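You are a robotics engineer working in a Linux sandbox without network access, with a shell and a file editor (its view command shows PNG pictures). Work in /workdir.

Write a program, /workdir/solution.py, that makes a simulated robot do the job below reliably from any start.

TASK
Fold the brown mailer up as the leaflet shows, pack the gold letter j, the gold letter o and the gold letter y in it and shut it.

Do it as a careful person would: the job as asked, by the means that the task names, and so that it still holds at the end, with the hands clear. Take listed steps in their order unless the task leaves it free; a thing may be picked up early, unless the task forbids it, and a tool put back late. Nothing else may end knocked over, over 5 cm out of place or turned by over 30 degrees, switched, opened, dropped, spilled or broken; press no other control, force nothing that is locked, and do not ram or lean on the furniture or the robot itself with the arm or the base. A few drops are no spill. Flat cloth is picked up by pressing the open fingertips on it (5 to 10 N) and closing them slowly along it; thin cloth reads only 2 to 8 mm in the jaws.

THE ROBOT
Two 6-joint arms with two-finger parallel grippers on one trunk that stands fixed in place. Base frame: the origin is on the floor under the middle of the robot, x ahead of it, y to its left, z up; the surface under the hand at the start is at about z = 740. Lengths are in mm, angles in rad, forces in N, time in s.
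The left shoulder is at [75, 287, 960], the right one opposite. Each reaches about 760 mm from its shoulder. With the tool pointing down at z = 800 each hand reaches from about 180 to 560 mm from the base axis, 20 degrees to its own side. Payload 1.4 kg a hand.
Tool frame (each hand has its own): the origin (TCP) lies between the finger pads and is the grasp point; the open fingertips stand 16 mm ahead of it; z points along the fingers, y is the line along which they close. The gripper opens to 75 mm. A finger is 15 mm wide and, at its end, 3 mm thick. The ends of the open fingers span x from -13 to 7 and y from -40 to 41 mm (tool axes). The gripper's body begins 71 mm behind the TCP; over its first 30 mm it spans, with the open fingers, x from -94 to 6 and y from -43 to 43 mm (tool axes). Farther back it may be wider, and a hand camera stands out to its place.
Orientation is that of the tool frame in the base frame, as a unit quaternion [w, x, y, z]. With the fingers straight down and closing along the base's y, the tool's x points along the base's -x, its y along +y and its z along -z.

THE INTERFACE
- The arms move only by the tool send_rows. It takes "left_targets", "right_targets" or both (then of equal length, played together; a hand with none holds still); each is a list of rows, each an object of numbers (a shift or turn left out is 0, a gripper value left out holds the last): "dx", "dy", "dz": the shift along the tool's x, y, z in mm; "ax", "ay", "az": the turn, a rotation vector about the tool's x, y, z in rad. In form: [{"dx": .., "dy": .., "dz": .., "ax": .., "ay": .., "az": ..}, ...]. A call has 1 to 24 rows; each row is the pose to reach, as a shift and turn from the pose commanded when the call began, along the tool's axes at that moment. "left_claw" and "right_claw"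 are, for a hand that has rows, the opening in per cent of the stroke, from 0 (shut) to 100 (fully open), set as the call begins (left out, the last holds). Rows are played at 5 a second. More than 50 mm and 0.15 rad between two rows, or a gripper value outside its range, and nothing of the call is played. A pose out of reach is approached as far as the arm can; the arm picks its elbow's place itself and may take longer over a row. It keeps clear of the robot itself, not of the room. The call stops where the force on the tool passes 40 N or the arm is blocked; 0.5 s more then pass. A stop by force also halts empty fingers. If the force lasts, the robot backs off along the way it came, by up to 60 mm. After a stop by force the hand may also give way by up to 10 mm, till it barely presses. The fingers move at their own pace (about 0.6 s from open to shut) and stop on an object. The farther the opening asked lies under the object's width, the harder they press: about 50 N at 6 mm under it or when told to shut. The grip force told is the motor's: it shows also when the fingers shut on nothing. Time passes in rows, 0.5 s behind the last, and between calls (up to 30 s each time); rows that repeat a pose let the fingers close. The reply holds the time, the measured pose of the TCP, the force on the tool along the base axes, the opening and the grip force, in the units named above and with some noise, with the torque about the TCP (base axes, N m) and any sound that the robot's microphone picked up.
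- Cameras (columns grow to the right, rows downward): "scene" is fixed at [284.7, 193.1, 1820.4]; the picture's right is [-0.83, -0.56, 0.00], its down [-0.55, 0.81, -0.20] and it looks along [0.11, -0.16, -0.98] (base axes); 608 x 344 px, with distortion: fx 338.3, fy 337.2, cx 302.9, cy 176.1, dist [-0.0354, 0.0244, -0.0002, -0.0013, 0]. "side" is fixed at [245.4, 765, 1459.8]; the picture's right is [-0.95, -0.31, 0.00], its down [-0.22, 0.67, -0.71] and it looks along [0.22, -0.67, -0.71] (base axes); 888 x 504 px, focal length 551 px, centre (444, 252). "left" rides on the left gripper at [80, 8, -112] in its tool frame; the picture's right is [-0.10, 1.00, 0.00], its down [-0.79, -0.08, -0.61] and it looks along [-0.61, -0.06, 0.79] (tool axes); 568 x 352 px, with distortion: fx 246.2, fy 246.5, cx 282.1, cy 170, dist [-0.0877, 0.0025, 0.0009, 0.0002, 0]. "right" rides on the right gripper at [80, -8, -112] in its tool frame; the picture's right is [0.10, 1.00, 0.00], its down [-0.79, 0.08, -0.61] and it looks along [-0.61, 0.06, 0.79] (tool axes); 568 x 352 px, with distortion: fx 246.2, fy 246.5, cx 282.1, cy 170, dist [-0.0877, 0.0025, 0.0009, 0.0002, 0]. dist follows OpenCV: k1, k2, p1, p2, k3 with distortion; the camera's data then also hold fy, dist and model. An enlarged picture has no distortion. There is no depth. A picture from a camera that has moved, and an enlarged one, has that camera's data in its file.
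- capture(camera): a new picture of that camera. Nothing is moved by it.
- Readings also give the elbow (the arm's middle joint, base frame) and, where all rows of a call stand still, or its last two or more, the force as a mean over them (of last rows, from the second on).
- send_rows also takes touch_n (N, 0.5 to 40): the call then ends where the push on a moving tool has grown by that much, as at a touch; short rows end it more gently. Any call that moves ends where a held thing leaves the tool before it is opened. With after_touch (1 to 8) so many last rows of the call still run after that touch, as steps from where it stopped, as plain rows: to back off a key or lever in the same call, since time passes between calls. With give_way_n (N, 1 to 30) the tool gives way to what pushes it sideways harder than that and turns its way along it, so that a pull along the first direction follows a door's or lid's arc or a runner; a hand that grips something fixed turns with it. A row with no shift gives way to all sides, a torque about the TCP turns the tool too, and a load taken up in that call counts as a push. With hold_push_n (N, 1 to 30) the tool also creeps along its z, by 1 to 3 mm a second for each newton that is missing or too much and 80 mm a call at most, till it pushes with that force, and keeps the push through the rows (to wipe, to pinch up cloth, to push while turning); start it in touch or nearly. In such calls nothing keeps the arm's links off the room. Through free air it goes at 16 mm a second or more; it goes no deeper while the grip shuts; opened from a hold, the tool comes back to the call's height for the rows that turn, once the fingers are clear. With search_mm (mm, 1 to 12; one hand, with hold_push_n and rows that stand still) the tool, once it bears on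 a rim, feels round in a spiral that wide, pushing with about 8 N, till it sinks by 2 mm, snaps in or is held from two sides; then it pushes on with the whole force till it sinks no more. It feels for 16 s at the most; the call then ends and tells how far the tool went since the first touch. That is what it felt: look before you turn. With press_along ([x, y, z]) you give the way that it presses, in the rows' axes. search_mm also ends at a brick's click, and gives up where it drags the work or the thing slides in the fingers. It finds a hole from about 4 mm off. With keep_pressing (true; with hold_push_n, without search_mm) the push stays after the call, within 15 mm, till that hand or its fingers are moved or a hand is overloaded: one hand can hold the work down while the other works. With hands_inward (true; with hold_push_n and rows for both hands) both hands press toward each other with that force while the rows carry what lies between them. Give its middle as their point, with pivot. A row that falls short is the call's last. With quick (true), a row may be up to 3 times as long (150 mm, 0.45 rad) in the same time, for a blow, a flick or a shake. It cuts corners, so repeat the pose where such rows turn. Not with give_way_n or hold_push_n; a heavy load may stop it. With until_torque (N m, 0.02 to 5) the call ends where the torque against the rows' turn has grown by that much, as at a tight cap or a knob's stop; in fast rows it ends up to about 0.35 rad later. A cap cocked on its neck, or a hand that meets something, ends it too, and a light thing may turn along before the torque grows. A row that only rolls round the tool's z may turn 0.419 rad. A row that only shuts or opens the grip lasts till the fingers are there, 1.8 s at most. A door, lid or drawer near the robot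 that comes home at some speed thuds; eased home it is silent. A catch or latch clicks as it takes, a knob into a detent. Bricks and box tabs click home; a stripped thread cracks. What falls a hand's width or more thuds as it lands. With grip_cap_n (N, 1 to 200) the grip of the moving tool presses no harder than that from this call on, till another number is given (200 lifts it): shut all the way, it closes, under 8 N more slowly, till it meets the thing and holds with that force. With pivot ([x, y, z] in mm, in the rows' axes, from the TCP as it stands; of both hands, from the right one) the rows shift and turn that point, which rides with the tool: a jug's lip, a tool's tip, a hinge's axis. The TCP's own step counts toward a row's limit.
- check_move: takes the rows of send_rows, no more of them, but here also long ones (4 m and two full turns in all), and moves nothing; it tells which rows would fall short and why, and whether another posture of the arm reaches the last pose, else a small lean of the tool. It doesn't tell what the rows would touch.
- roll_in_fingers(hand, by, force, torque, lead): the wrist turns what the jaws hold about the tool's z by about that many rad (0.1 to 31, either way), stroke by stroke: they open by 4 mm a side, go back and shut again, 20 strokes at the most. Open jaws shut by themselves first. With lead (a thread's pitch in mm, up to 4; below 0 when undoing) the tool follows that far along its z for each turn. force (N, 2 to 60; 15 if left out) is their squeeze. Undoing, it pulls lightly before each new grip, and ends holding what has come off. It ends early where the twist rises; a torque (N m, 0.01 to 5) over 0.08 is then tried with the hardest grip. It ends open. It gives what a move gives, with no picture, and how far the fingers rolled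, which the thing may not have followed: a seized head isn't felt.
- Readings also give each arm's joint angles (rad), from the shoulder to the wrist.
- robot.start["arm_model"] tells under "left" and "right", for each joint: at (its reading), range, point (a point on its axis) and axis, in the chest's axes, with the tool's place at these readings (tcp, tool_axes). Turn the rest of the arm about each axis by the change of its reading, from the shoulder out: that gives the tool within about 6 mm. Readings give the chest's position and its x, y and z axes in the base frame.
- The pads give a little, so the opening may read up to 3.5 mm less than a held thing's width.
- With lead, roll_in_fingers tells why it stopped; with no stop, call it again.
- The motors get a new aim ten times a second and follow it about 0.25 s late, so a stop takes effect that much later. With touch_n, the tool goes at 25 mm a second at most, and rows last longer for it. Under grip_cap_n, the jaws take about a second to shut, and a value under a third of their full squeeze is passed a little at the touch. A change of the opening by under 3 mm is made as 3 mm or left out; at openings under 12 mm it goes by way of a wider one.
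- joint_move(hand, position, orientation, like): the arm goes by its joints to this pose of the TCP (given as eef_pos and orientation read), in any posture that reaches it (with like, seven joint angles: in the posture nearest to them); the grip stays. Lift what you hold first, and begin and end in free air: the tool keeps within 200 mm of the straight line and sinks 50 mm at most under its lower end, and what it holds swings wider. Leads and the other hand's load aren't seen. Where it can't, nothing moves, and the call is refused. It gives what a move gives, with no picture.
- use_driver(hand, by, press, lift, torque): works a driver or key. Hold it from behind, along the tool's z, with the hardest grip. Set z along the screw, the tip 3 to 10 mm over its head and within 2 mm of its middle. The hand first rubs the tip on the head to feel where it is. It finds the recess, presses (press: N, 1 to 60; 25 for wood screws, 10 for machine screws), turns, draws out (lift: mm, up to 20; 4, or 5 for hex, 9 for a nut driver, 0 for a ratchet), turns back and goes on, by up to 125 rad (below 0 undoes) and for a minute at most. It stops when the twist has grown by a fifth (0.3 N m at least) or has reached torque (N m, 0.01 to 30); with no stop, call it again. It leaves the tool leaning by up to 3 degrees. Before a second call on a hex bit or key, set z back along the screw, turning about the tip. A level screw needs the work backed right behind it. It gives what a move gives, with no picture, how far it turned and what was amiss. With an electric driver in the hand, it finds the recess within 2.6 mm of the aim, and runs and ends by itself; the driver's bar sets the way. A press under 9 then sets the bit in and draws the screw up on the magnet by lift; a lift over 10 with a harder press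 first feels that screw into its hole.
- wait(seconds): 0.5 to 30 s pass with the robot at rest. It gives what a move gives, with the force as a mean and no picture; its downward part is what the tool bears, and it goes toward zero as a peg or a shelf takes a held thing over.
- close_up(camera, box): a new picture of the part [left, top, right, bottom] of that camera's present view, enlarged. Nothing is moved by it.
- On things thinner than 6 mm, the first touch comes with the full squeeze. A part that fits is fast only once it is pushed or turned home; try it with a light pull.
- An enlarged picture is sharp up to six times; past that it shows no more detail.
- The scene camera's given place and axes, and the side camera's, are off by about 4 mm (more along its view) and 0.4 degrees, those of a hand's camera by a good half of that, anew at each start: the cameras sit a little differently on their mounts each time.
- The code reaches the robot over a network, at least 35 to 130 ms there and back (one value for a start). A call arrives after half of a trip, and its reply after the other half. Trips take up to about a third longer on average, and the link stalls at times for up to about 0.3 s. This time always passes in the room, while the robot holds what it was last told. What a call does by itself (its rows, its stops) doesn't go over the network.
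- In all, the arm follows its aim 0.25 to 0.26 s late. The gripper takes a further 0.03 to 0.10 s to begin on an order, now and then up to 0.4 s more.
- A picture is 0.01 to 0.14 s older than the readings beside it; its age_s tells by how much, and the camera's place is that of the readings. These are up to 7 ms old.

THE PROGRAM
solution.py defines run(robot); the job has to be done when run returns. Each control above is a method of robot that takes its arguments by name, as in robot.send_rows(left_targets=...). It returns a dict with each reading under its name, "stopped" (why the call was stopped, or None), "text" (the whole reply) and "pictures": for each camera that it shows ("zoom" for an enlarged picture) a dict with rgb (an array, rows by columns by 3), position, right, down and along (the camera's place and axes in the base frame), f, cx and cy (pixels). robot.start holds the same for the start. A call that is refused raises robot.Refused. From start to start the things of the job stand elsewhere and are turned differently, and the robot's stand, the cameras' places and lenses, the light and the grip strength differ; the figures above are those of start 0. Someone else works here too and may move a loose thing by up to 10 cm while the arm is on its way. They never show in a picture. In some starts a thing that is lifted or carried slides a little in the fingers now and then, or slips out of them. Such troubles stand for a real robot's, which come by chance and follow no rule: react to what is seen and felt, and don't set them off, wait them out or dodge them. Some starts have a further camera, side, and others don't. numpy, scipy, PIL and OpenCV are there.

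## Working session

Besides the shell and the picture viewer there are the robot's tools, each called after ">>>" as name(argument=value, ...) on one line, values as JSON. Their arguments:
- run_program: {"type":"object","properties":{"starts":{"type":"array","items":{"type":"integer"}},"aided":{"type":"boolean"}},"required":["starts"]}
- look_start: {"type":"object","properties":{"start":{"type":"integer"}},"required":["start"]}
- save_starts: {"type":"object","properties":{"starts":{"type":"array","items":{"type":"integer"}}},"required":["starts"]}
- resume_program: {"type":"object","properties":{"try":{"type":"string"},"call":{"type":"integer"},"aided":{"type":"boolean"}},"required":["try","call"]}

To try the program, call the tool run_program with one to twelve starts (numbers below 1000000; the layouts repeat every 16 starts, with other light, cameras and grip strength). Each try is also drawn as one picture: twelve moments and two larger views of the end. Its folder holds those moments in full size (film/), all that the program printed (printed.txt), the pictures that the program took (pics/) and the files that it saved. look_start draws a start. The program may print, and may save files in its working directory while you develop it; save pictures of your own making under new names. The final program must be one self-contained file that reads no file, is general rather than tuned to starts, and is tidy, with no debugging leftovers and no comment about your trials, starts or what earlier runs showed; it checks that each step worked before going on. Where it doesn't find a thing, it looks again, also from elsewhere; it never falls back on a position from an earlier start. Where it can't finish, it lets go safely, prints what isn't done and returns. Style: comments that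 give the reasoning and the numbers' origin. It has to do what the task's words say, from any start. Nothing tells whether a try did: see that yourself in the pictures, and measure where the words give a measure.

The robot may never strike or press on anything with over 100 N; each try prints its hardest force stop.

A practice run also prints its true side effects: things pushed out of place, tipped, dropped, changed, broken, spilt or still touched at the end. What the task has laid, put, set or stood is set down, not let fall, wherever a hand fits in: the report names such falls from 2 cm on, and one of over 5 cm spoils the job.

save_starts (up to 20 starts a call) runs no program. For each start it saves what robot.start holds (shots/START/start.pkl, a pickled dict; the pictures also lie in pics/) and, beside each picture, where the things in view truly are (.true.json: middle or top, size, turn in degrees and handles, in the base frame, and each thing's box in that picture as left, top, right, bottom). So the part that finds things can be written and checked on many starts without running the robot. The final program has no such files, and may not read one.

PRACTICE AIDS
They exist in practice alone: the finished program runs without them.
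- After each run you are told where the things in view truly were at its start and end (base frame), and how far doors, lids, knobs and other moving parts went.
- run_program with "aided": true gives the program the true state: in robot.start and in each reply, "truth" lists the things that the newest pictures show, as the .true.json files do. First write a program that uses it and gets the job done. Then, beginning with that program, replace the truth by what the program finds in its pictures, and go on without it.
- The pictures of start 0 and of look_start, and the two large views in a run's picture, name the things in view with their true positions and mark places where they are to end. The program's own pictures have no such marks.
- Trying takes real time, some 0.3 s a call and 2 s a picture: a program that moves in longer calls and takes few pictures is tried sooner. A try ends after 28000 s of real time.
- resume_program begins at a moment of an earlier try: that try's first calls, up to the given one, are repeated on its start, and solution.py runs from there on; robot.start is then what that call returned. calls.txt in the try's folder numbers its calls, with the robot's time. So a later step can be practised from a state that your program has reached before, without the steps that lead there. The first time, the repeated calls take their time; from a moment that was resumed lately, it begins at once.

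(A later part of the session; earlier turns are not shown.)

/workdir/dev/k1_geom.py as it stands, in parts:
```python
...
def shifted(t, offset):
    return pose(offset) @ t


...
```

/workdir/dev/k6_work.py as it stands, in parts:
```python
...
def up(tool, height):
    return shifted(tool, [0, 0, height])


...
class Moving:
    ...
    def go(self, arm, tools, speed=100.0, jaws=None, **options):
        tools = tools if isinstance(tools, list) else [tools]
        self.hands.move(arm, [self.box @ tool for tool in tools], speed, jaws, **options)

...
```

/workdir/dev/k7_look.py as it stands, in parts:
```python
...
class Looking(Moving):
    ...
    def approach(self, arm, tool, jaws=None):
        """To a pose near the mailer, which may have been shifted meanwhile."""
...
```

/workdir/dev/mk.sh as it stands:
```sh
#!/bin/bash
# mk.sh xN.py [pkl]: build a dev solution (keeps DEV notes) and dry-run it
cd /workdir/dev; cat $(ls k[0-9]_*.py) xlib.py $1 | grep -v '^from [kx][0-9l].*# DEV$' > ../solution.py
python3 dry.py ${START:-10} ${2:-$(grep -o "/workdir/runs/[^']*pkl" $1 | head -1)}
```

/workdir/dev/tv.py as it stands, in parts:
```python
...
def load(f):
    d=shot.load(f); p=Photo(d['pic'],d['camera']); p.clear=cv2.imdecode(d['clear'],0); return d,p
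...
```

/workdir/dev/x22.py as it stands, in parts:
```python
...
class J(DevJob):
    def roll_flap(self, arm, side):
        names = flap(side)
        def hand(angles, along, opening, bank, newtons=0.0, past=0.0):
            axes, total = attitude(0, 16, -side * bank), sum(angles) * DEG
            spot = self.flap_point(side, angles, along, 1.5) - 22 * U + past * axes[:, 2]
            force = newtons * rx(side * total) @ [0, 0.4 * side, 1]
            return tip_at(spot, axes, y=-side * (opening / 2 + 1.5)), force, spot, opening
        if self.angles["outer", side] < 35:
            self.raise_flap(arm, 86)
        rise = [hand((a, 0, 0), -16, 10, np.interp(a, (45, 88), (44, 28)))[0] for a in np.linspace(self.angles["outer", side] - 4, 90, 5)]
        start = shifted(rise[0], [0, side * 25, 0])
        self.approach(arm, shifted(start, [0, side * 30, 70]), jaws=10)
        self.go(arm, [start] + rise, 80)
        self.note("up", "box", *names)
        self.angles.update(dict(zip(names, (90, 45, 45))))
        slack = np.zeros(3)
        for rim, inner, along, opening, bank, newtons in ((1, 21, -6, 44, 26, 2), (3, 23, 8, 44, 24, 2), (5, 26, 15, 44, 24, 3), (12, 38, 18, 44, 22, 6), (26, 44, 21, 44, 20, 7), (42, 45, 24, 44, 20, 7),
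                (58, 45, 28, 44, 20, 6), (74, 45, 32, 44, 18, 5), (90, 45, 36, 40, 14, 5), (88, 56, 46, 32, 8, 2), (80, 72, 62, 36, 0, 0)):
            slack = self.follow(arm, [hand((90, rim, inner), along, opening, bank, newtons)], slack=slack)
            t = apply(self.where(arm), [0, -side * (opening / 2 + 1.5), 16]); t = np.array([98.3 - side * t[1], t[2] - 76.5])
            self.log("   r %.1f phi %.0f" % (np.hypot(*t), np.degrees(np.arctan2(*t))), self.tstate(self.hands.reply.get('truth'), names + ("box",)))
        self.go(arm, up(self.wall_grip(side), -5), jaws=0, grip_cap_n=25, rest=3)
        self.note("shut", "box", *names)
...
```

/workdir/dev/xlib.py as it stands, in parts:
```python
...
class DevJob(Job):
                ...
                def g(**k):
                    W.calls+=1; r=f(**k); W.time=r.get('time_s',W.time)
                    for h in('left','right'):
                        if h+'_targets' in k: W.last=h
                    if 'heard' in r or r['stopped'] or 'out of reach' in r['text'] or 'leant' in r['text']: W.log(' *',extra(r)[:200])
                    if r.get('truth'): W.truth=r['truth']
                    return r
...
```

```bash
cd /workdir/dev
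python3 - <<'E'
s=open('x22.py').read()
a=s.index('        if self.angles["outer", side] < 35'); b=s.index('        self.note("up"')
s=s[:a]+'''        rest = self.angles["outer", side]
        under = [hand((rest + a, 1, 21), along, 6, 54)[0] for a, along in ((-6, 76), (-1, 50), (5, 20), (9, -8))]
        rise = [hand((a, 0, 0), -16, 6, np.interp(a, (40, 88), (54, 28)))[0] for a in np.linspace(rest + 14, 90, 5)]
        start = shifted(under[0], [0, side * 25, 0])
        self.approach(arm, up(start, 60), jaws=6)
        self.go(arm, [start] + under, 80)
        self.note("under", "box", *names)
        self.go(arm, rise, 80)
'''+s[b:]
open('x22.py','w').write(s)
E
CARD=1 START=0 ./mk.sh x22.py 2>&1 | grep -v -e tight -e "l card" -e seat_ -e leave_
```

```text
!!  roll_flap 1876 r card ('inner', -1) -5 call 6 
!!  roll_flap 1878 r card ('inner', -1) -12 call 7 
!!  follow 1459 r card ('inner', -1) -9 call 18 
!!  follow 1459 r card ('outer', -1) 0 call 18 
!!  follow 1459 r card ('rim', -1) 0 call 18 
!!  roll_flap 1887 r card ('front ear', -1) -0 call 19 
!!  roll_flap 1887 r card ('back ear', -1) -0 call 19 
!!  roll_flap 1887 r card ('outer', -1) -3 call 19 
!!  roll_flap 1887 r card ('rim', -1) -3 call 19 
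!!  roll_flap 1887 r card ('inner', -1) -11 call 19 
dry ok, calls 26
```

>>> resume_program(try="049_start96", call=366, aided=true)

```text
start 96: the program ran to its end; ended at 766 s after 33 calls; force stops 0; side effects: joy box left side is still touched; joy box left inner is still touched; picture: runs/054_start96/film.png
truly, at the start (base frame, mm): brown mailer middle [359.0, 178.0, 741.0], turned -94.0 degrees; gold letter j middle [430.0, -298.0, 757.0], turned -148.0 degrees; brown mailer inside top [363.0, 177.0, 743.0], turned -94.0 degrees; gold letter o middle [384.0, -223.0, 757.0], turned -148.0 degrees; gold letter y middle [338.0, -148.0, 757.0], turned -148.0 degrees; brown mailer right front ear middle [253.0, 62.0, 741.0], turned to -0.0 degrees (shut 90.0, open 0.0); brown mailer front wall middle [260.0, 184.0, 741.0], turned to 0.0 degrees (shut 90.0, open 0.0); order board middle [384.0, -223.0, 744.0], turned -148.0 degrees; brown mailer right outer wall middle [350.0, 42.0, 741.0], turned to 0.0 degrees (shut 90.0, open 0.0); brown mailer right wall top middle [347.0, 1.0, 741.0], turned to 0.0 degrees (shut 90.0, open 0.0); brown mailer right inner wall middle [345.0, -39.0, 741.0], turned to 0.0 degrees (shut 90.0, open 0.0); brown mailer right back ear middle [448.0, 49.0, 741.0], turned to 0.0 degrees (shut 90.0, open 0.0); brown mailer back wall middle [458.0, 171.0, 741.0], turned to -0.0 degrees (shut 90.0, open 0.0); brown mailer left front ear middle [269.0, 306.0, 741.0], turned to -0.0 degrees (shut 90.0, open 0.0); brown mailer left outer wall middle [368.0, 313.0, 741.0], turned to 0.0 degrees (shut 90.0, open 0.0); brown mailer left wall top middle [370.0, 354.0, 741.0], turned to 0.0 degrees (shut 90.0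, open 0.0)
truly, at the end (base frame, mm): brown mailer middle [383.0, 186.0, 742.0], turned -66.0 degrees; gold letter j middle [430.0, -298.0, 757.0], turned -148.0 degrees; brown mailer inside top [387.0, 187.0, 743.0], turned -66.0 degrees; gold letter o middle [384.0, -223.0, 757.0], turned -148.0 degrees; gold letter y middle [338.0, -148.0, 757.0], turned -148.0 degrees; brown mailer left front ear middle [312.0, 258.0, 779.0], turned to 89.8 degrees (shut 90.0, open 0.0); brown mailer left outer wall middle [343.0, 275.0, 780.0], turned to 90.2 degrees (shut 90.0, open 0.0); brown mailer left inner wall middle [345.0, 269.0, 781.0], turned to 98.3 degrees (shut 90.0, open 0.0); brown mailer left wall top middle [344.0, 271.0, 818.0], turned to 82.0 degrees (shut 90.0, open 0.0); brown mailer right wall top middle [422.0, 99.0, 817.0], turned to 90.1 degrees (shut 90.0, open 0.0); brown mailer right front ear middle [391.0, 85.0, 778.0], turned to 89.5 degrees (shut 90.0, open 0.0); brown mailer right inner wall middle [421.0, 102.0, 780.0], turned to 89.4 degrees (shut 90.0, open 0.0); brown mailer right outer wall middle [424.0, 96.0, 779.0], turned to 89.6 degrees (shut 90.0, open 0.0); brown mailer front wall middle [326.0, 160.0, 779.0], turned to 88.6 degrees (shut 90.0, open 0.0); brown mailer right lid wing middle [490.0, 107.0, 876.0], turned to 0.7 degrees (shut 90.0, open 0.0); brown mailer right back ear middle [454.0, 113.0, 778.0], turned to 89.5 degrees (shut 90.0, open 0.0)
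truly, parts that move: brown mailer right front ear turns from 90 (shut) to 0 (open) degrees: -0 at the start, -0 to 90 on the way, 89.5 at the end; brown mailer front wall turns from 90 (shut) to 0 (open) degrees: 0 at the start, 0 to 88.6 on the way, 88.6 at the end; brown mailer right outer wall turns from 90 (shut) to 0 (open) degrees: 0 at the start, 0 to 90.3 on the way, 89.6 at the end; brown mailer right wall top turns from 90 (shut) to 0 (open) degrees: 0 at the start, -0.2 to 95.9 on the way, 90.1 at the end; brown mailer right inner wall turns from 90 (shut) to 0 (open) degrees: 0 at the start, 0 to 105.7 on the way, 89.4 at the end; brown mailer right back ear turns from 90 (shut) to 0 (open) degrees: 0 at the start, 0 to 90 on the way, 89.5 at the end; brown mailer back wall turns from 90 (shut) to 0 (open) degrees: -0 at the start, -0 to 90.2 on the way, 88.7 at the end; brown mailer left front ear turns from 90 (shut) to 0 (open) degrees: -0 at the start, -0 to 89.9 on the way, 89.8 at the end
```

```bash
cd /workdir; d=$(ls -d runs/054*); cat $d/log.txt | cut -c1-170 | tail -40 | sed 's/box\[[^]]*\] t0 $//' | grep -v -e "  r [0-9]" | cut -c1-100;  grep -e "  r [0-9]" $d/log.txt
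```

```text
369  look moved [-0.1  0.5  0.2] err [-3.   0.3  0.1] share 0.95 172
371 wall held l [-19.  94.  22.] F [1. 0. 2.] w 8.6 
372  look moved [ 1.  -1.1  0.2] err [-2.9 -0.4  0.3] share 0.97 184
375  look moved [ 3.7  1.7 -0.2] err [-1.5  0.6 -0.5] share 0.87 162
377 under r [ -18. -174.   32.] F [-1. -2.  1.] w 5.3 box[383. 172.  22.] t0 Rt=3 Ri=26 Ro=26
378 up r [ -21. -113.   63.] F [-3. -2. -1.] w 5.3 box[382. 174.  22.] t0 Rt=-0 Ri=16 Ro=79
379 follow [ 1. -2.  4.] r [ -23. -120.   63.] F [ 0. -1. -2.] w 44.2 
380 follow [ 4. -3.  7.] r [ -26. -116.   78.] F [ 1. -1. -1.] w 44.2 
381 follow [ 4. -6.  4.] r [ -23. -109.   91.] F [ 2. -0. -1.] w 44.2 
382 follow [ 6. -9.  3.] r [ -24. -102.   89.] F [-1. -3.  0.] w 43.9 
383 follow [ 7. -9.  2.] r [-24. -97.  84.] F [-1. -2.  4.] w 44.2 
384 follow [ 8. -7.  1.] r [-24. -94.  77.] F [ 1. -1.  6.] w 44.4 
385 follow [ 9. -3.  5.] r [-24. -93.  63.] F [-2. -1.  4.] w 44.4 
386 follow [9. 3. 6.] r [-23. -93.  55.] F [-2.  0.  4.] w 44.4 
387 follow [9. 9. 9.] r [-22. -94.  44.] F [-1. -0.  2.] w 40.6 
388 follow [ 7. 11.  5.] r [-20. -84.  42.] F [-2. -1.  1.] w 31.7 
389 follow [ 4.  9. -7.] r [-19. -79.  39.] F [-1. -2.  3.] w 36.0 
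390 shut r [-16. -89.  30.] F [-4. -3.  5.] w 21.4 box[383. 173.  22.] t0 Ri=72 Ro=90 Rt=92
391  * stopped in row 6 (right hand): the held thing left the tool; the commanded pose is now the me
392 ease r [ 12. -93.  30.] F [ 2.  2. -0.] w 13.7 box[391. 178.  24.] t1 Ri=106 Ro=90 Rt=70
393 press lead 78 r [  9. -90.  17.] F [-6. -3. 19.] w 14.2 box[390. 177.  24.] t1 Ro=90 Ri=106 Rt=7
394 jaws 0.0 g50 r [ 10. -91.  17.] F [-4. -3. 20.] w 8.6 box[390. 178.  24.] t0 Ro=90 Ri=106 Rt=75
395  * heard: click, click
395 jaws 10.0 g6 r [ 11. -91.  16.] F [-5. -3. 19.] w 10.6 box[390. 179.  25.] t0 Ro=90 Ri=90 Rt=91
396 off r [ 13. -91.  20.] F [-1. -1.  0.] w 9.8 box[390. 179.  25.] t0 Ro=90 Ri=90 Rt=91
379    r 3.7 phi -172 box[381. 175.  22.] t0 Rt=-0 Ro=88 Ri=16
380    r 12.0 phi 16 box[381. 174.  22.] t0 Rt=0 Ri=17 Ro=90
381    r 26.4 phi 24 box[381. 174.  22.] t0 Rt=3 Ri=22 Ro=90
382    r 28.4 phi 40 box[381. 174.  22.] t0 Rt=8 Ri=32 Ro=90
383    r 28.2 phi 55 box[381. 174.  22.] t0 Rt=14 Ri=45 Ro=90
384    r 27.6 phi 71 box[381. 174.  22.] t0 Rt=23 Ri=55 Ro=90
385    r 28.1 phi 101 box[381. 174.  22.] t0 Rt=56 Ro=90 Ri=60
386    r 31.6 phi 118 box[381. 174.  22.] t0 Rt=76 Ro=90 Ri=57
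387    r 38.0 phi 137 box[381. 174.  22.] t0 Rt=94 Ro=89 Ri=54
388    r 45.4 phi 135 box[383. 172.  22.] t0 Rt=94 Ri=51 Ro=89
389    r 54.2 phi 134 box[383. 172.  22.] t0 Ri=48 Rt=96 Ro=90
```

```bash
cd /workdir
python3 - <<'E'
import sys; sys.path.insert(0,'dev')
import pickle,cv2,numpy as np,glob
ims=[]
for f in ['runs/049_start97/shot263.pkl','runs/049_start97/shot315.pkl','runs/049_start97/shot319.pkl','runs/049_start96/shot431.pkl']:
    c=sorted(glob.glob(f[:-7]+'*.pkl'),key=lambda g:abs(int(g[-7:-4])-int(f[-7:-4])))[0]
    d=pickle.load(open(c,'rb')); im=cv2.imdecode(d['pic']['rgb'],1)[...,::-1]; print(c,d['kind']); ims.append(cv2.resize(im,(608,344)))
cv2.imwrite('pics/m.png',np.vstack([np.hstack(ims[:2]),np.hstack(ims[2:])]))
E
```

```text
runs/049_start97/shot263.pkl scene
runs/049_start97/shot318.pkl zoom
runs/049_start97/shot319.pkl scene
runs/049_start96/shot431.pkl scene
```

View /workdir/pics/m.png

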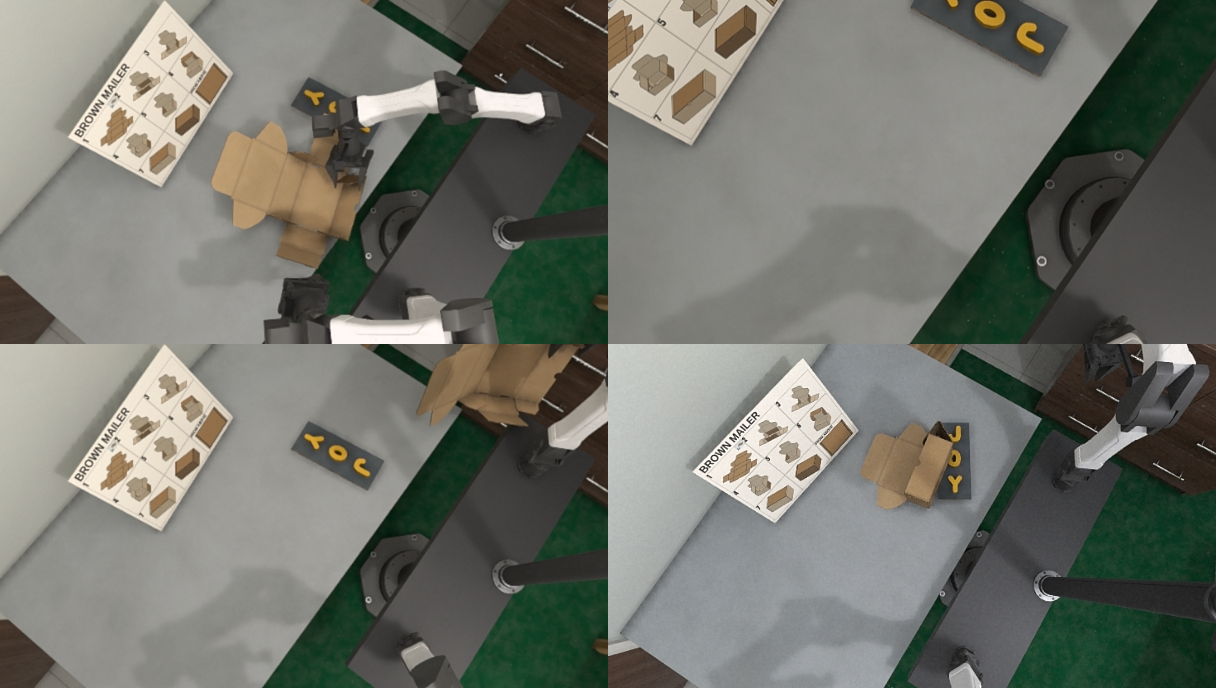

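```bash
cd /workdir/dev && wc -l k*.py xlib.py x22.py && cat k8_fold.py
```

```text
  155 k1_geom.py
  102 k2_model.py
  156 k3_vision.py
  241 k4_arm.py
  169 k5_letters.py
  118 k6_work.py
  184 k7_look.py
  375 k8_fold.py
  261 k9_job.py
  110 xlib.py
   42 x22.py
 1913 total
from k7_look import *  # DEV


class Folding(Looking):
    """The folds.  Paths follow the panels' arcs about their creases."""

    def __init__(self, robot):
        super().__init__(robot)
        self.seated = {1: False, -1: False}      # whether a side wall's two tabs have clicked

    def hold_down(self, arm, point, banks=(40, 25, 10)):
        def plan(choice):
            tool = tip_at(point, attitude(0, choice[0], -arm.side * choice[1]), x=5 * np.sign(choice[0]))
            return [up(tool, 70), up(tool, 8), self.bearing(arm, up(tool, 2), 12)]

        path = plan(self.choose(arm, [(lean, bank) for bank in banks for lean in (10, 22, 34, 0, -12, 44)], plan))
        self.approach(arm, path[0], jaws=0)
        self.go(arm, path[1:])
        self.note("hold")  # DEV

    def straddle(self, name):
        """Lift a panel that lies flat: one fingertip stands on the card at the crease, the other takes the
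        panel's end, and the hand turns about the crease."""
        arm, side = self.left, name[1]
        u, length, turn = {"back ear": (90, EAR_END - EAR_V, 52), "front ear": (-82, EAR_END - EAR_V, 52),
                           "inner": (-20 if side == 1 else 0, SIDE_END - INNER_V, 48)}[name[0]]
        crease = abs(PANELS[name][1][1])
        opening = min(length + 4, 75)
        foot = np.array([u, side * (crease + length - opening), CARD])

        def plan(lean):
            axes = attitude(0, lean, -side * np.degrees(CARD / opening))
            tool = tip_at([u, side * (crease + length), 0], axes, x=6 * np.sign(lean), y=side * opening / 2)
            near = [shifted(tool, [0, side * out, z]) for out, z in ((12, 70), (12, 8), (12, -1), (-3, -1))]
            return near + [self.bearing(arm, crease_turn(name, a) @ tool, 20, foot) for a in np.linspace(0, turn, 6)]

        path = plan(self.choose(arm, (15, 22, 30, 38, 8, 0, -8), plan))
        self.approach(arm, path[0], jaws=opening)
        self.go(arm, path[1])
        self.go(arm, path[2:5], 40)
        self.go(arm, path[4], jaws=0, grip_cap_n=7.5, rest=1)
        self.note("grip")  # DEV
        self.go(arm, path[5:], 70)
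        self.note("raised", name)  # DEV
        if arm.width < length / 2:
            raise Setback("a panel's end slipped from the finger")
        self.go(arm, path[-1], jaws=75, grip_cap_n=200, rest=1)
        self.go(arm, [up(self.where(arm), 8), up(self.where(arm), 30)])
        self.travel(arm, up(path[0], 15))
        self.angles[name] = 20
        self.note("free", name)  # DEV

    def fold_ear(self, arm, name):
        side = name[1]
        u = 88 if name[0] == "back ear" else -84

        def plan(choice):
            lean, bank, end_bank = choice

            def finger(angle, radius, below, up_finger=0):
                axes = attitude(0, lean, -side * np.interp(angle, (60, 130), (bank, end_bank)))
                point = apply(crease_turn(name, angle), [u, side * (EAR_V + radius), CARD / 2 - below])
                return tip_at(point + up_finger * axes[:, 2], axes)

            scoop = [finger(a, EAR_END - EAR_V, 0, 12) for a in (18, 27, 36, 45, 55)]
            beside = shifted(scoop[0], [0, side * 18, 0])
            return ([up(beside, 70), beside] + scoop
                    + [finger(a, 45, 4.5) for a in (75, 100, 120, 140, 160, 172, 183, 160, 135, 110, 85, 70)]
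                    + [up(finger(70, 52, 4.5), 50)])

        path = plan(self.choose(arm, [(lean, *banks) for banks in ((22, 0), (12, -10), (40, 40))
                                      for lean in (15, 25, 35, 5, -5)], plan))
        self.approach(arm, path[0], jaws=0)
        self.go(arm, path[1:7], 70)
        self.note("scooped", name)  # DEV
        self.go(arm, path[7:14], 80, rest=1)
        self.note("over", name)  # DEV
        self.go(arm, path[14:], 100)
        self.angles[name] = 89
        self.note("free", name)  # DEV

    def ear_grip(self, name, wall_angle, lean, reach=(44, 48)):
        """Tool pose with the jaws on a standing ear."""
        wall = PANELS[name][0]
        u = WALL_U + reach[0]
        point = apply(crease_turn(wall, wall_angle), [u if wall == "back" else -u, name[1] * EAR_V, reach[1]])
        return pose(point, attitude(0, lean))

    def slide(self, arm, tool, goal):
        """Carry the mailer over the table, gripped at tool, until its frame is at goal."""
        start = self.box
        self.hands.move(arm, [between(start, goal, k) @ tool for k in np.linspace(0, 1, 6)[1:]], 70, rest=1)
        self.box = goal

    def pinch(self, arm, tool, above):
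        self.approach(arm, above, jaws=34)
        self.go(arm, tool, 100)
        self.go(arm, tool, jaws=0, grip_cap_n=25, rest=1)
        self.note("pinch")  # DEV
        if arm.width < 1:
            raise Setback("the fingers missed the ear")

    def let_go(self, arm, height=75):
        self.go(arm, self.where(arm), jaws=30, grip_cap_n=200)
        self.lift_off(arm, height)

    def raise_wall(self, wall, enough):
        """Pinch the wall's left ear and turn the hand with it about the crease.  The wrist has 50 to 60 degrees
        for that; each stroke leaves the wall higher, and the last one keeps hold of it."""
        arm, way = self.left, 1 if wall == "back" else -1
        for stroke in range(6):
            start = self.angles.get(wall, 0)

            def plan(choice):
                lean, turn = choice
                grip = self.ear_grip((wall + " ear", 1), start, lean, (54, 34))
                above = pose(grip[:3, 3] + [0, 0, 50], attitude(0, lean + 8 * way))
                return [above] + [crease_turn(wall, a) @ grip for a in np.linspace(0, turn, 6)]

            def last_lean(angle):
                return np.interp(angle, (50, 90), (48, 56) if wall == "back" else (-44, -26))

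            choices = [(last_lean(start + turn) - way * (turn + spare), turn)
                       for turn in np.arange(min(93 - start, 72), 20, -3) for spare in (0, 4, 8, 12)]
            lean, turn = self.choose(arm, choices, plan, 0.05)
            path = plan((lean, turn))
            self.pinch(arm, path[1], path[0])
            self.go(arm, path[2:], 60, rest=1)
            if arm.width < 1:
                raise Setback("the ear slipped from the fingers")
            top = self.angles[wall] = start + turn
            self.note("wall %d+%d lean %d" % (start, turn, lean), "box", wall, "lid", (wall + " ear", 1))  # DEV
            if top >= enough:
                return
            rest = self.angles[wall] = 0.6 * (top - 15) - (7 if wall == "back" else 0)
            self.go(arm, [crease_turn(wall, a - start) @ path[1] for a in np.linspace(top, rest, 5)], 70)
            self.let_go(arm, 50)
        raise Setback(f"the {wall} wall could not be raised")

    def flap_point(self, side, angles, along, below):
        """A point on the side flap's inner wall, at a distance along it from its crease."""
        place = panel_poses(dict(zip((("outer", side), ("rim", side), ("inner", side)), angles)))["inner", side]
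        return apply(place, [0, side * (INNER_V + along), CARD / 2 - below])

    def raise_flap(self, arm, peak):
        side = arm.side
        start, rest = self.angles.get(("outer", side), 0), 0.6 * (peak - 15) - 2

        def plan(lean):
            def finger(angles, along, below, up_finger=0):
                axes = attitude(0, lean, -side * 42)
                return tip_at(self.flap_point(side, angles, along, below) + up_finger * axes[:, 2], axes)

            scoop = [finger(np.add(a, (start, 0, 0)), 70, 0, 14) for a in ((0, 0, 15), (3, 1, 20), (10, 4, 24), (20, 8, 28))]
            beside = shifted(scoop[0], [0, side * 28, 0])
            push = [finger((a, 5 + a / 8, 27 + a / 10), 48, 4.5) for a in np.linspace(start + 35, peak, 4)]
            back = [finger(a, 48, 4.5) for a in ((peak - 20, 10, 28), (rest + 3, 4, 22), (rest - 8, 0, 18))]
            return [up(beside, 70), beside] + scoop + push + back + [shifted(back[-1], [0, side * 45, 20]),
                                                                     shifted(back[-1], [0, side * 45, 80])]

        path = plan(self.choose(arm, (10, 20, 30, 0), plan))
        self.approach(arm, path[0], jaws=0)
        self.go(arm, path[1:6], 70)
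        self.note("scooped", *[(n, side) for n in ("outer", "rim", "inner")])  # DEV
        self.go(arm, path[6:10], 90)
        self.note("flap up", "box", *[(n, side) for n in ("outer", "rim", "inner")])  # DEV
        self.go(arm, path[10:], 120)
        self.angles.update({("outer", side): rest, ("rim", side): 1, ("inner", side): 22})
        self.note("free", *[(n, side) for n in ("outer", "rim", "inner")])  # DEV

    def prop_walls(self):
        """The left hand raises each wall in turn; the right hand's fingers take it over, lying across its ear."""
        holder, helper = self.right, self.left
        axes = attitude(-90, -38)
        edge = np.array([-27, 0, -1])

        def finger(angle, tilt, newtons):
            spot = apply(crease_turn("front", angle), [-WALL_U - 70.9, -EAR_V, 27])
            tool = hinge(spot, V, -tilt * DEG) @ pose(spot - axes @ (edge + [0, -35.5, 0]), axes)
            return self.bearing(holder, tool, newtons, spot + [0 if tilt else 35, 0, 0])

        self.raise_wall("front", 74)
        angle = self.angles["front"]
        self.travel(holder, up(finger(angle, 10, 0), 45), jaws=66)
        self.go(holder, [up(finger(angle, 10, 0), 10), finger(angle, 10, 7)], 50, rest=1)
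        self.note("front held", "box", "front", ("front ear", -1))  # DEV
        self.let_go(helper, 50)
        self.go(holder, [finger(a, 10, 9) for a in np.linspace(angle, 92, 4)], 40, rest=1)
        self.angles["front"] = 90
        self.note("front up", "box", "front", ("front ear", -1))  # DEV
        self.raise_wall("back", 86)
        self.go(holder, finger(92, 0, 16), 30, rest=1)
        for _ in range(2):
            self.note("both held", "box", "front", "back", ("front ear", -1), ("back ear", -1))  # DEV
            here = self.where(holder)
            self.go(holder, self.bearing(holder, here, 16, apply(here, edge)), 30, rest=1)
        self.let_go(helper, 100)
        self.angles["back"] = 90
        self.go(helper, shifted(self.where(helper), [0, 110, 15]), 150)
        self.note("helper off", "box", "front", "back", "lid", ("front ear", 1), ("back ear", 1))  # DEV

    def wall_grip(self, side, bank=0.0):
        """Tool pose with the jaws deep over a side wall; a positive bank has the fingertips outward."""
        return tip_at([-18, side * 95, 22], attitude(0, 16, side * bank))

    def roll_flap(self, arm, side):
        names = [(n, side) for n in ("outer", "rim", "inner")]

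        def hand(angles, along, opening, bank, down=0.0, inward=0.0):
            spot = self.flap_point(side, angles, along, 1.5) - 22 * U
            tool = tip_at(spot, attitude(0, 16, -side * bank), y=-side * (opening / 2 + 1.5))
            return self.bearing(arm, tool, 1, spot, [0, -side * inward, 1 - down])

        rise = [hand((a, 2, 21), np.interp(a, (20, 50), (55, 19)), 34, 26)
                for a in np.linspace(self.angles["outer", side] - 6, 86, 6)]
        start = shifted(rise[0], [0, side * 25, 0])
        self.approach(arm, up(start, 100), jaws=34)
        self.go(arm, [start] + rise, 80)
        self.note("up", "box", *names)  # DEV
        for angles, newtons in (((90, 8, 28), 3), ((90, 15, 35), 6), ((90, 25, 41), 8), ((90, 40, 42), 8), ((90, 55, 42), 8)):
            total = (angles[1] + angles[2]) * DEG
            self.angles.update(dict(zip(names, angles)))
            self.go(arm, hand(angles, 18, 34, 26, newtons * np.sin(total), newtons * np.cos(total)), 50, rest=2)
            self.note("roll", *names)  # DEV
        for rim, inner, along, bank, down in ((70, 43, 19, 24, 8), (88, 44, 22, 16, 8), (85, 55, 40, 8, 1), (80, 72, 62, 0, 0)):
            lead = self.flap_point(side, (90, rim, inner), along, 1.5)
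            opening = (SIDE_V + 1 - side * lead[1]) / np.cos(bank * DEG)
            self.angles.update(dict(zip(names, (90, rim, inner))))
            self.go(arm, hand((90, rim, inner), along, opening, bank, down), 50, jaws=opening, rest=1)
            self.note("fold", *names)  # DEV
        self.go(arm, up(self.wall_grip(side), -5), jaws=0, grip_cap_n=25, rest=3)
        self.note("shut", "box", *names)  # DEV

    def seat_tabs(self, arm, side, clicks):
        """Rolling the clamped hand shears the inner wall down along the outer one, a millimetre a stroke."""
        for stroke in range(7):
            if stroke:
                self.go(arm, self.where(arm), jaws=arm.width + 8, grip_cap_n=200, rest=1)
            self.go(arm, self.wall_grip(side, -4), 60, rest=1)
            self.go(arm, self.wall_grip(side, -4), jaws=0, grip_cap_n=200, rest=3)
            self.go(arm, [self.bearing(arm, self.wall_grip(side, bank), 10) for bank in (0, 4, 8, 12)], 25, rest=2)
            self.note("rolled", "box", *[(n, side) for n in ("outer", "rim", "inner")])  # DEV
            self.go(arm, self.where(arm), 40)
            if self.hands.clicks - clicks >= 2:
                self.angles.update({(name, side): 90 for name in ("outer", "rim", "inner")})
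                return
        raise Setback("the tabs did not click")

    def roll_in(self, arm):
        clicks = self.hands.clicks
        self.roll_flap(arm, arm.side)
        self.seat_tabs(arm, arm.side, clicks)
        self.seated[arm.side] = True
        self.leave_wall(arm)

    def hold_wall(self, goal):
        """The left hand takes the mailer by its finished wall and slides it to goal."""
        grip = self.wall_grip(1)
        self.approach(self.left, up(grip, 90), jaws=34)
        self.go(self.left, grip, rest=1)
        self.go(self.left, grip, jaws=0, grip_cap_n=40, rest=2)
        self.note("wall held", "box")  # DEV
        if not 5 < self.left.width < 15:
            raise Setback("the fingers missed the wall")
        self.look()
        self.slide(self.left, self.where(self.left), goal)

    def leave_wall(self, arm):
        self.go(arm, self.where(arm), jaws=26, grip_cap_n=200, rest=1)
        self.go(arm, self.wall_grip(arm.side), 50)
        self.go(arm, up(self.wall_grip(arm.side), 90), 150)

    def lid_path(self, side):
        """From before the upright lid, past the tuck's side edge, to where the jaws lie on the lid itself."""
        return [tip_at([u, side * v, z], attitude(-side * 90, lean, side * bank))
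                for u, v, z, lean, bank in ((5, 128, 215, 42, 12), (WALL_U, 108, 212, 42, 8), (WALL_U, 70, 198, 45, 3),
                                            (WALL_U, 52, 181, 45, 0))]

    def hold_lid(self, arm):
        path = self.lid_path(arm.side)
        self.approach(arm, path[0], jaws=44)
        self.go(arm, path[1:], 120)
        self.go(arm, path[-1], jaws=0, grip_cap_n=40, rest=2)
        self.note("lid held", "box", "lid", "tuck")  # DEV
        if arm.width < 1:
            raise Setback("the fingers missed the lid")

    def release_lid(self, arm):
        self.go(arm, self.where(arm), jaws=44, grip_cap_n=200, rest=1)
        self.go(arm, self.lid_path(arm.side)[::-1], 150)

    def fold_wing(self, arm):
        side = arm.side

        def plan(bank):
            def finger(angle, gap=0.0):
                axes = attitude(0, np.interp(angle, (0, 80, 165), (0, 12, 56)), -side * bank)
                place = panel_poses({"back": 90, ("wing", side): angle})["wing", side]
                normal = -place[:3, 2]
                spot = apply(place, [LID_U + 68, side * (WING_V + 44), -gap])
                return tip_at(spot + normal * (np.abs(normal @ axes[:, :2]) @ [6.5, 3]), axes)

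            behind = finger(0, 14)
            return ([shifted(finger(60), [35, side * 90, 20]), shifted(behind, [0, side * 45, 10]), behind]
                    + [finger(a) for a in (0, 20, 40, 60, 80, 100, 120, 140, 160, 176)] + [finger(176, -9)]
                    + [finger(a) for a in (160, 140, 120, 100, 80)] + [shifted(finger(80), [-10, side * 70, 15])])

        path = plan(self.choose(arm, (45, 55, 35, 25), plan))
        self.approach(arm, path[0], jaws=0)
        self.go(arm, path[1:4], 120)
        self.go(arm, path[4:8], 80)
        self.note("wing 80", "box", "lid", ("wing", side))  # DEV
        self.go(arm, path[8:14], 80, rest=1)
        self.note("wing over", "box", "lid", ("wing", side))  # DEV
        self.go(arm, path[14:], 100)
        self.angles["wing", side] = 89
        self.note("free", "box", "lid", ("wing", side))  # DEV

    def crease_tuck(self, arm):
        grip = tip_at([WALL_U, arm.side * 58, 233], attitude(-arm.side * 90, 70))

        def turned(lid, tuck, newtons):
            place = lid_places(lid, tuck)[1]
            return self.bearing(arm, place @ inv(lid_places(0, 0)[1]) @ grip, newtons, apply(place, [TUCK_U, 0, 0]))

        self.go(arm, self.where(arm), jaws=24, grip_cap_n=200, rest=1)
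        self.go(arm, grip)
        self.go(arm, grip, jaws=0, grip_cap_n=40, rest=2)
        self.go(arm, [turned(-4 * k, 102 * k, 6) for k in np.linspace(0, 1, 9)], 80, rest=1)
        self.note("tuck", "box", "lid", "tuck")  # DEV
        self.angles["tuck"] = 46
        self.go(arm, [turned(-3, 85, 5), turned(-2, 65, 4), turned(0, 46, 0)], 90, rest=1)
        self.go(arm, self.where(arm), jaws=30, grip_cap_n=200, rest=1)
        self.go(arm, shifted(self.where(arm), [0, arm.side * 60, 10]), 100)
        self.note("free", "box", "lid", "tuck")  # DEV

    def follow(self, arm, steps, speed=50.0, slack=np.zeros(3)):
        """steps: (tool, force on the work, its point, jaws).  What the hand falls short by is added to the next
        step, since the joints' friction and the card's stiffness are known only roughly."""
        for tool, force, point, jaws in steps:
            self.go(arm, shifted(self.bearing(arm, tool, 1, point, force + np.array([0, 0, 1])), slack), speed, jaws, rest=1)
            slack = np.clip(slack + 0.8 * (tool[:3, 3] - self.where(arm)[:3, 3]), -14, 14)
            if jaws: self.note("follow %s" % slack.round(), "box", "lid", "tuck")  # DEV
        return slack

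    def reach(self, arm, tools):
        self.follow(arm, [(tool, np.zeros(3), None, None) for tool in tools], 90)

    def shut_lid(self, arm):
        def contacts(lid, tuck):
            on_lid, on_tuck = lid_places(lid, tuck)
            return apply(on_lid, [TUCK_U - 36, 0, 0]), apply(on_tuck, [TUCK_U + 42, 0, 0])

        def finger(spot, front, opening, tilt, newtons, slant):
            """The front (+1) or the rear (-1) fingertip at a spot."""
            tool = tip_at(spot, attitude(-arm.side * 90, 18, arm.side * tilt), x=7, y=-front * arm.side * opening / 2)
            return tool, newtons * np.array([np.sin(slant * DEG), 0, -np.cos(slant * DEG)]), spot, opening

        def astride(lid):
            rear, front = contacts(lid, 117)
            return finger(front, 1, np.linalg.norm(rear - front), np.degrees(np.arctan2(*(rear - front)[[2, 0]])), 4, 0)

        start = finger(contacts(0, self.angles["tuck"])[1], 1, 56, 14, 0, 0)[0]
        self.approach(arm, shifted(start, [-20, arm.side * 110, 18]), jaws=56)
        self.go(arm, up(start, 18))
        slack = self.follow(arm, [(up(start, 8), np.zeros(3), None, None)])
        slack = self.follow(arm, [finger(contacts(lid, tuck)[1], 1, 56, *rest) for lid, tuck, *rest in (
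            (3, 60, 14, 1.5, 0), (9, 76, 10, 3, 3), (12, 92, 4, 4.5, 10), (12, 106, -3, 5, 14), (12, 115, -9, 5, 16))], slack=slack)
        slack = self.follow(arm, [astride(lid) for lid in (13, 24, 36, 48, 57, 63, 67, 67)], slack=slack)
        self.angles.update(lid=67, tuck=105)
        self.follow(arm, [finger(contacts(lid, 0)[0], -1, opening, tilt, newtons, lid - 85) for lid, opening, tilt, newtons in (
            (68, 49, 25, 4), (70, 70, 6, 5), (78, 70, 0, 6), (86, 70, 0, 7), (90, 70, 0, 14))], slack=slack)
        self.go(arm, [self.where(arm), up(self.where(arm), 15)], 25)
        self.lift_off(arm, 70)
        self.note("off", "box", "lid", "tuck")  # DEV
```

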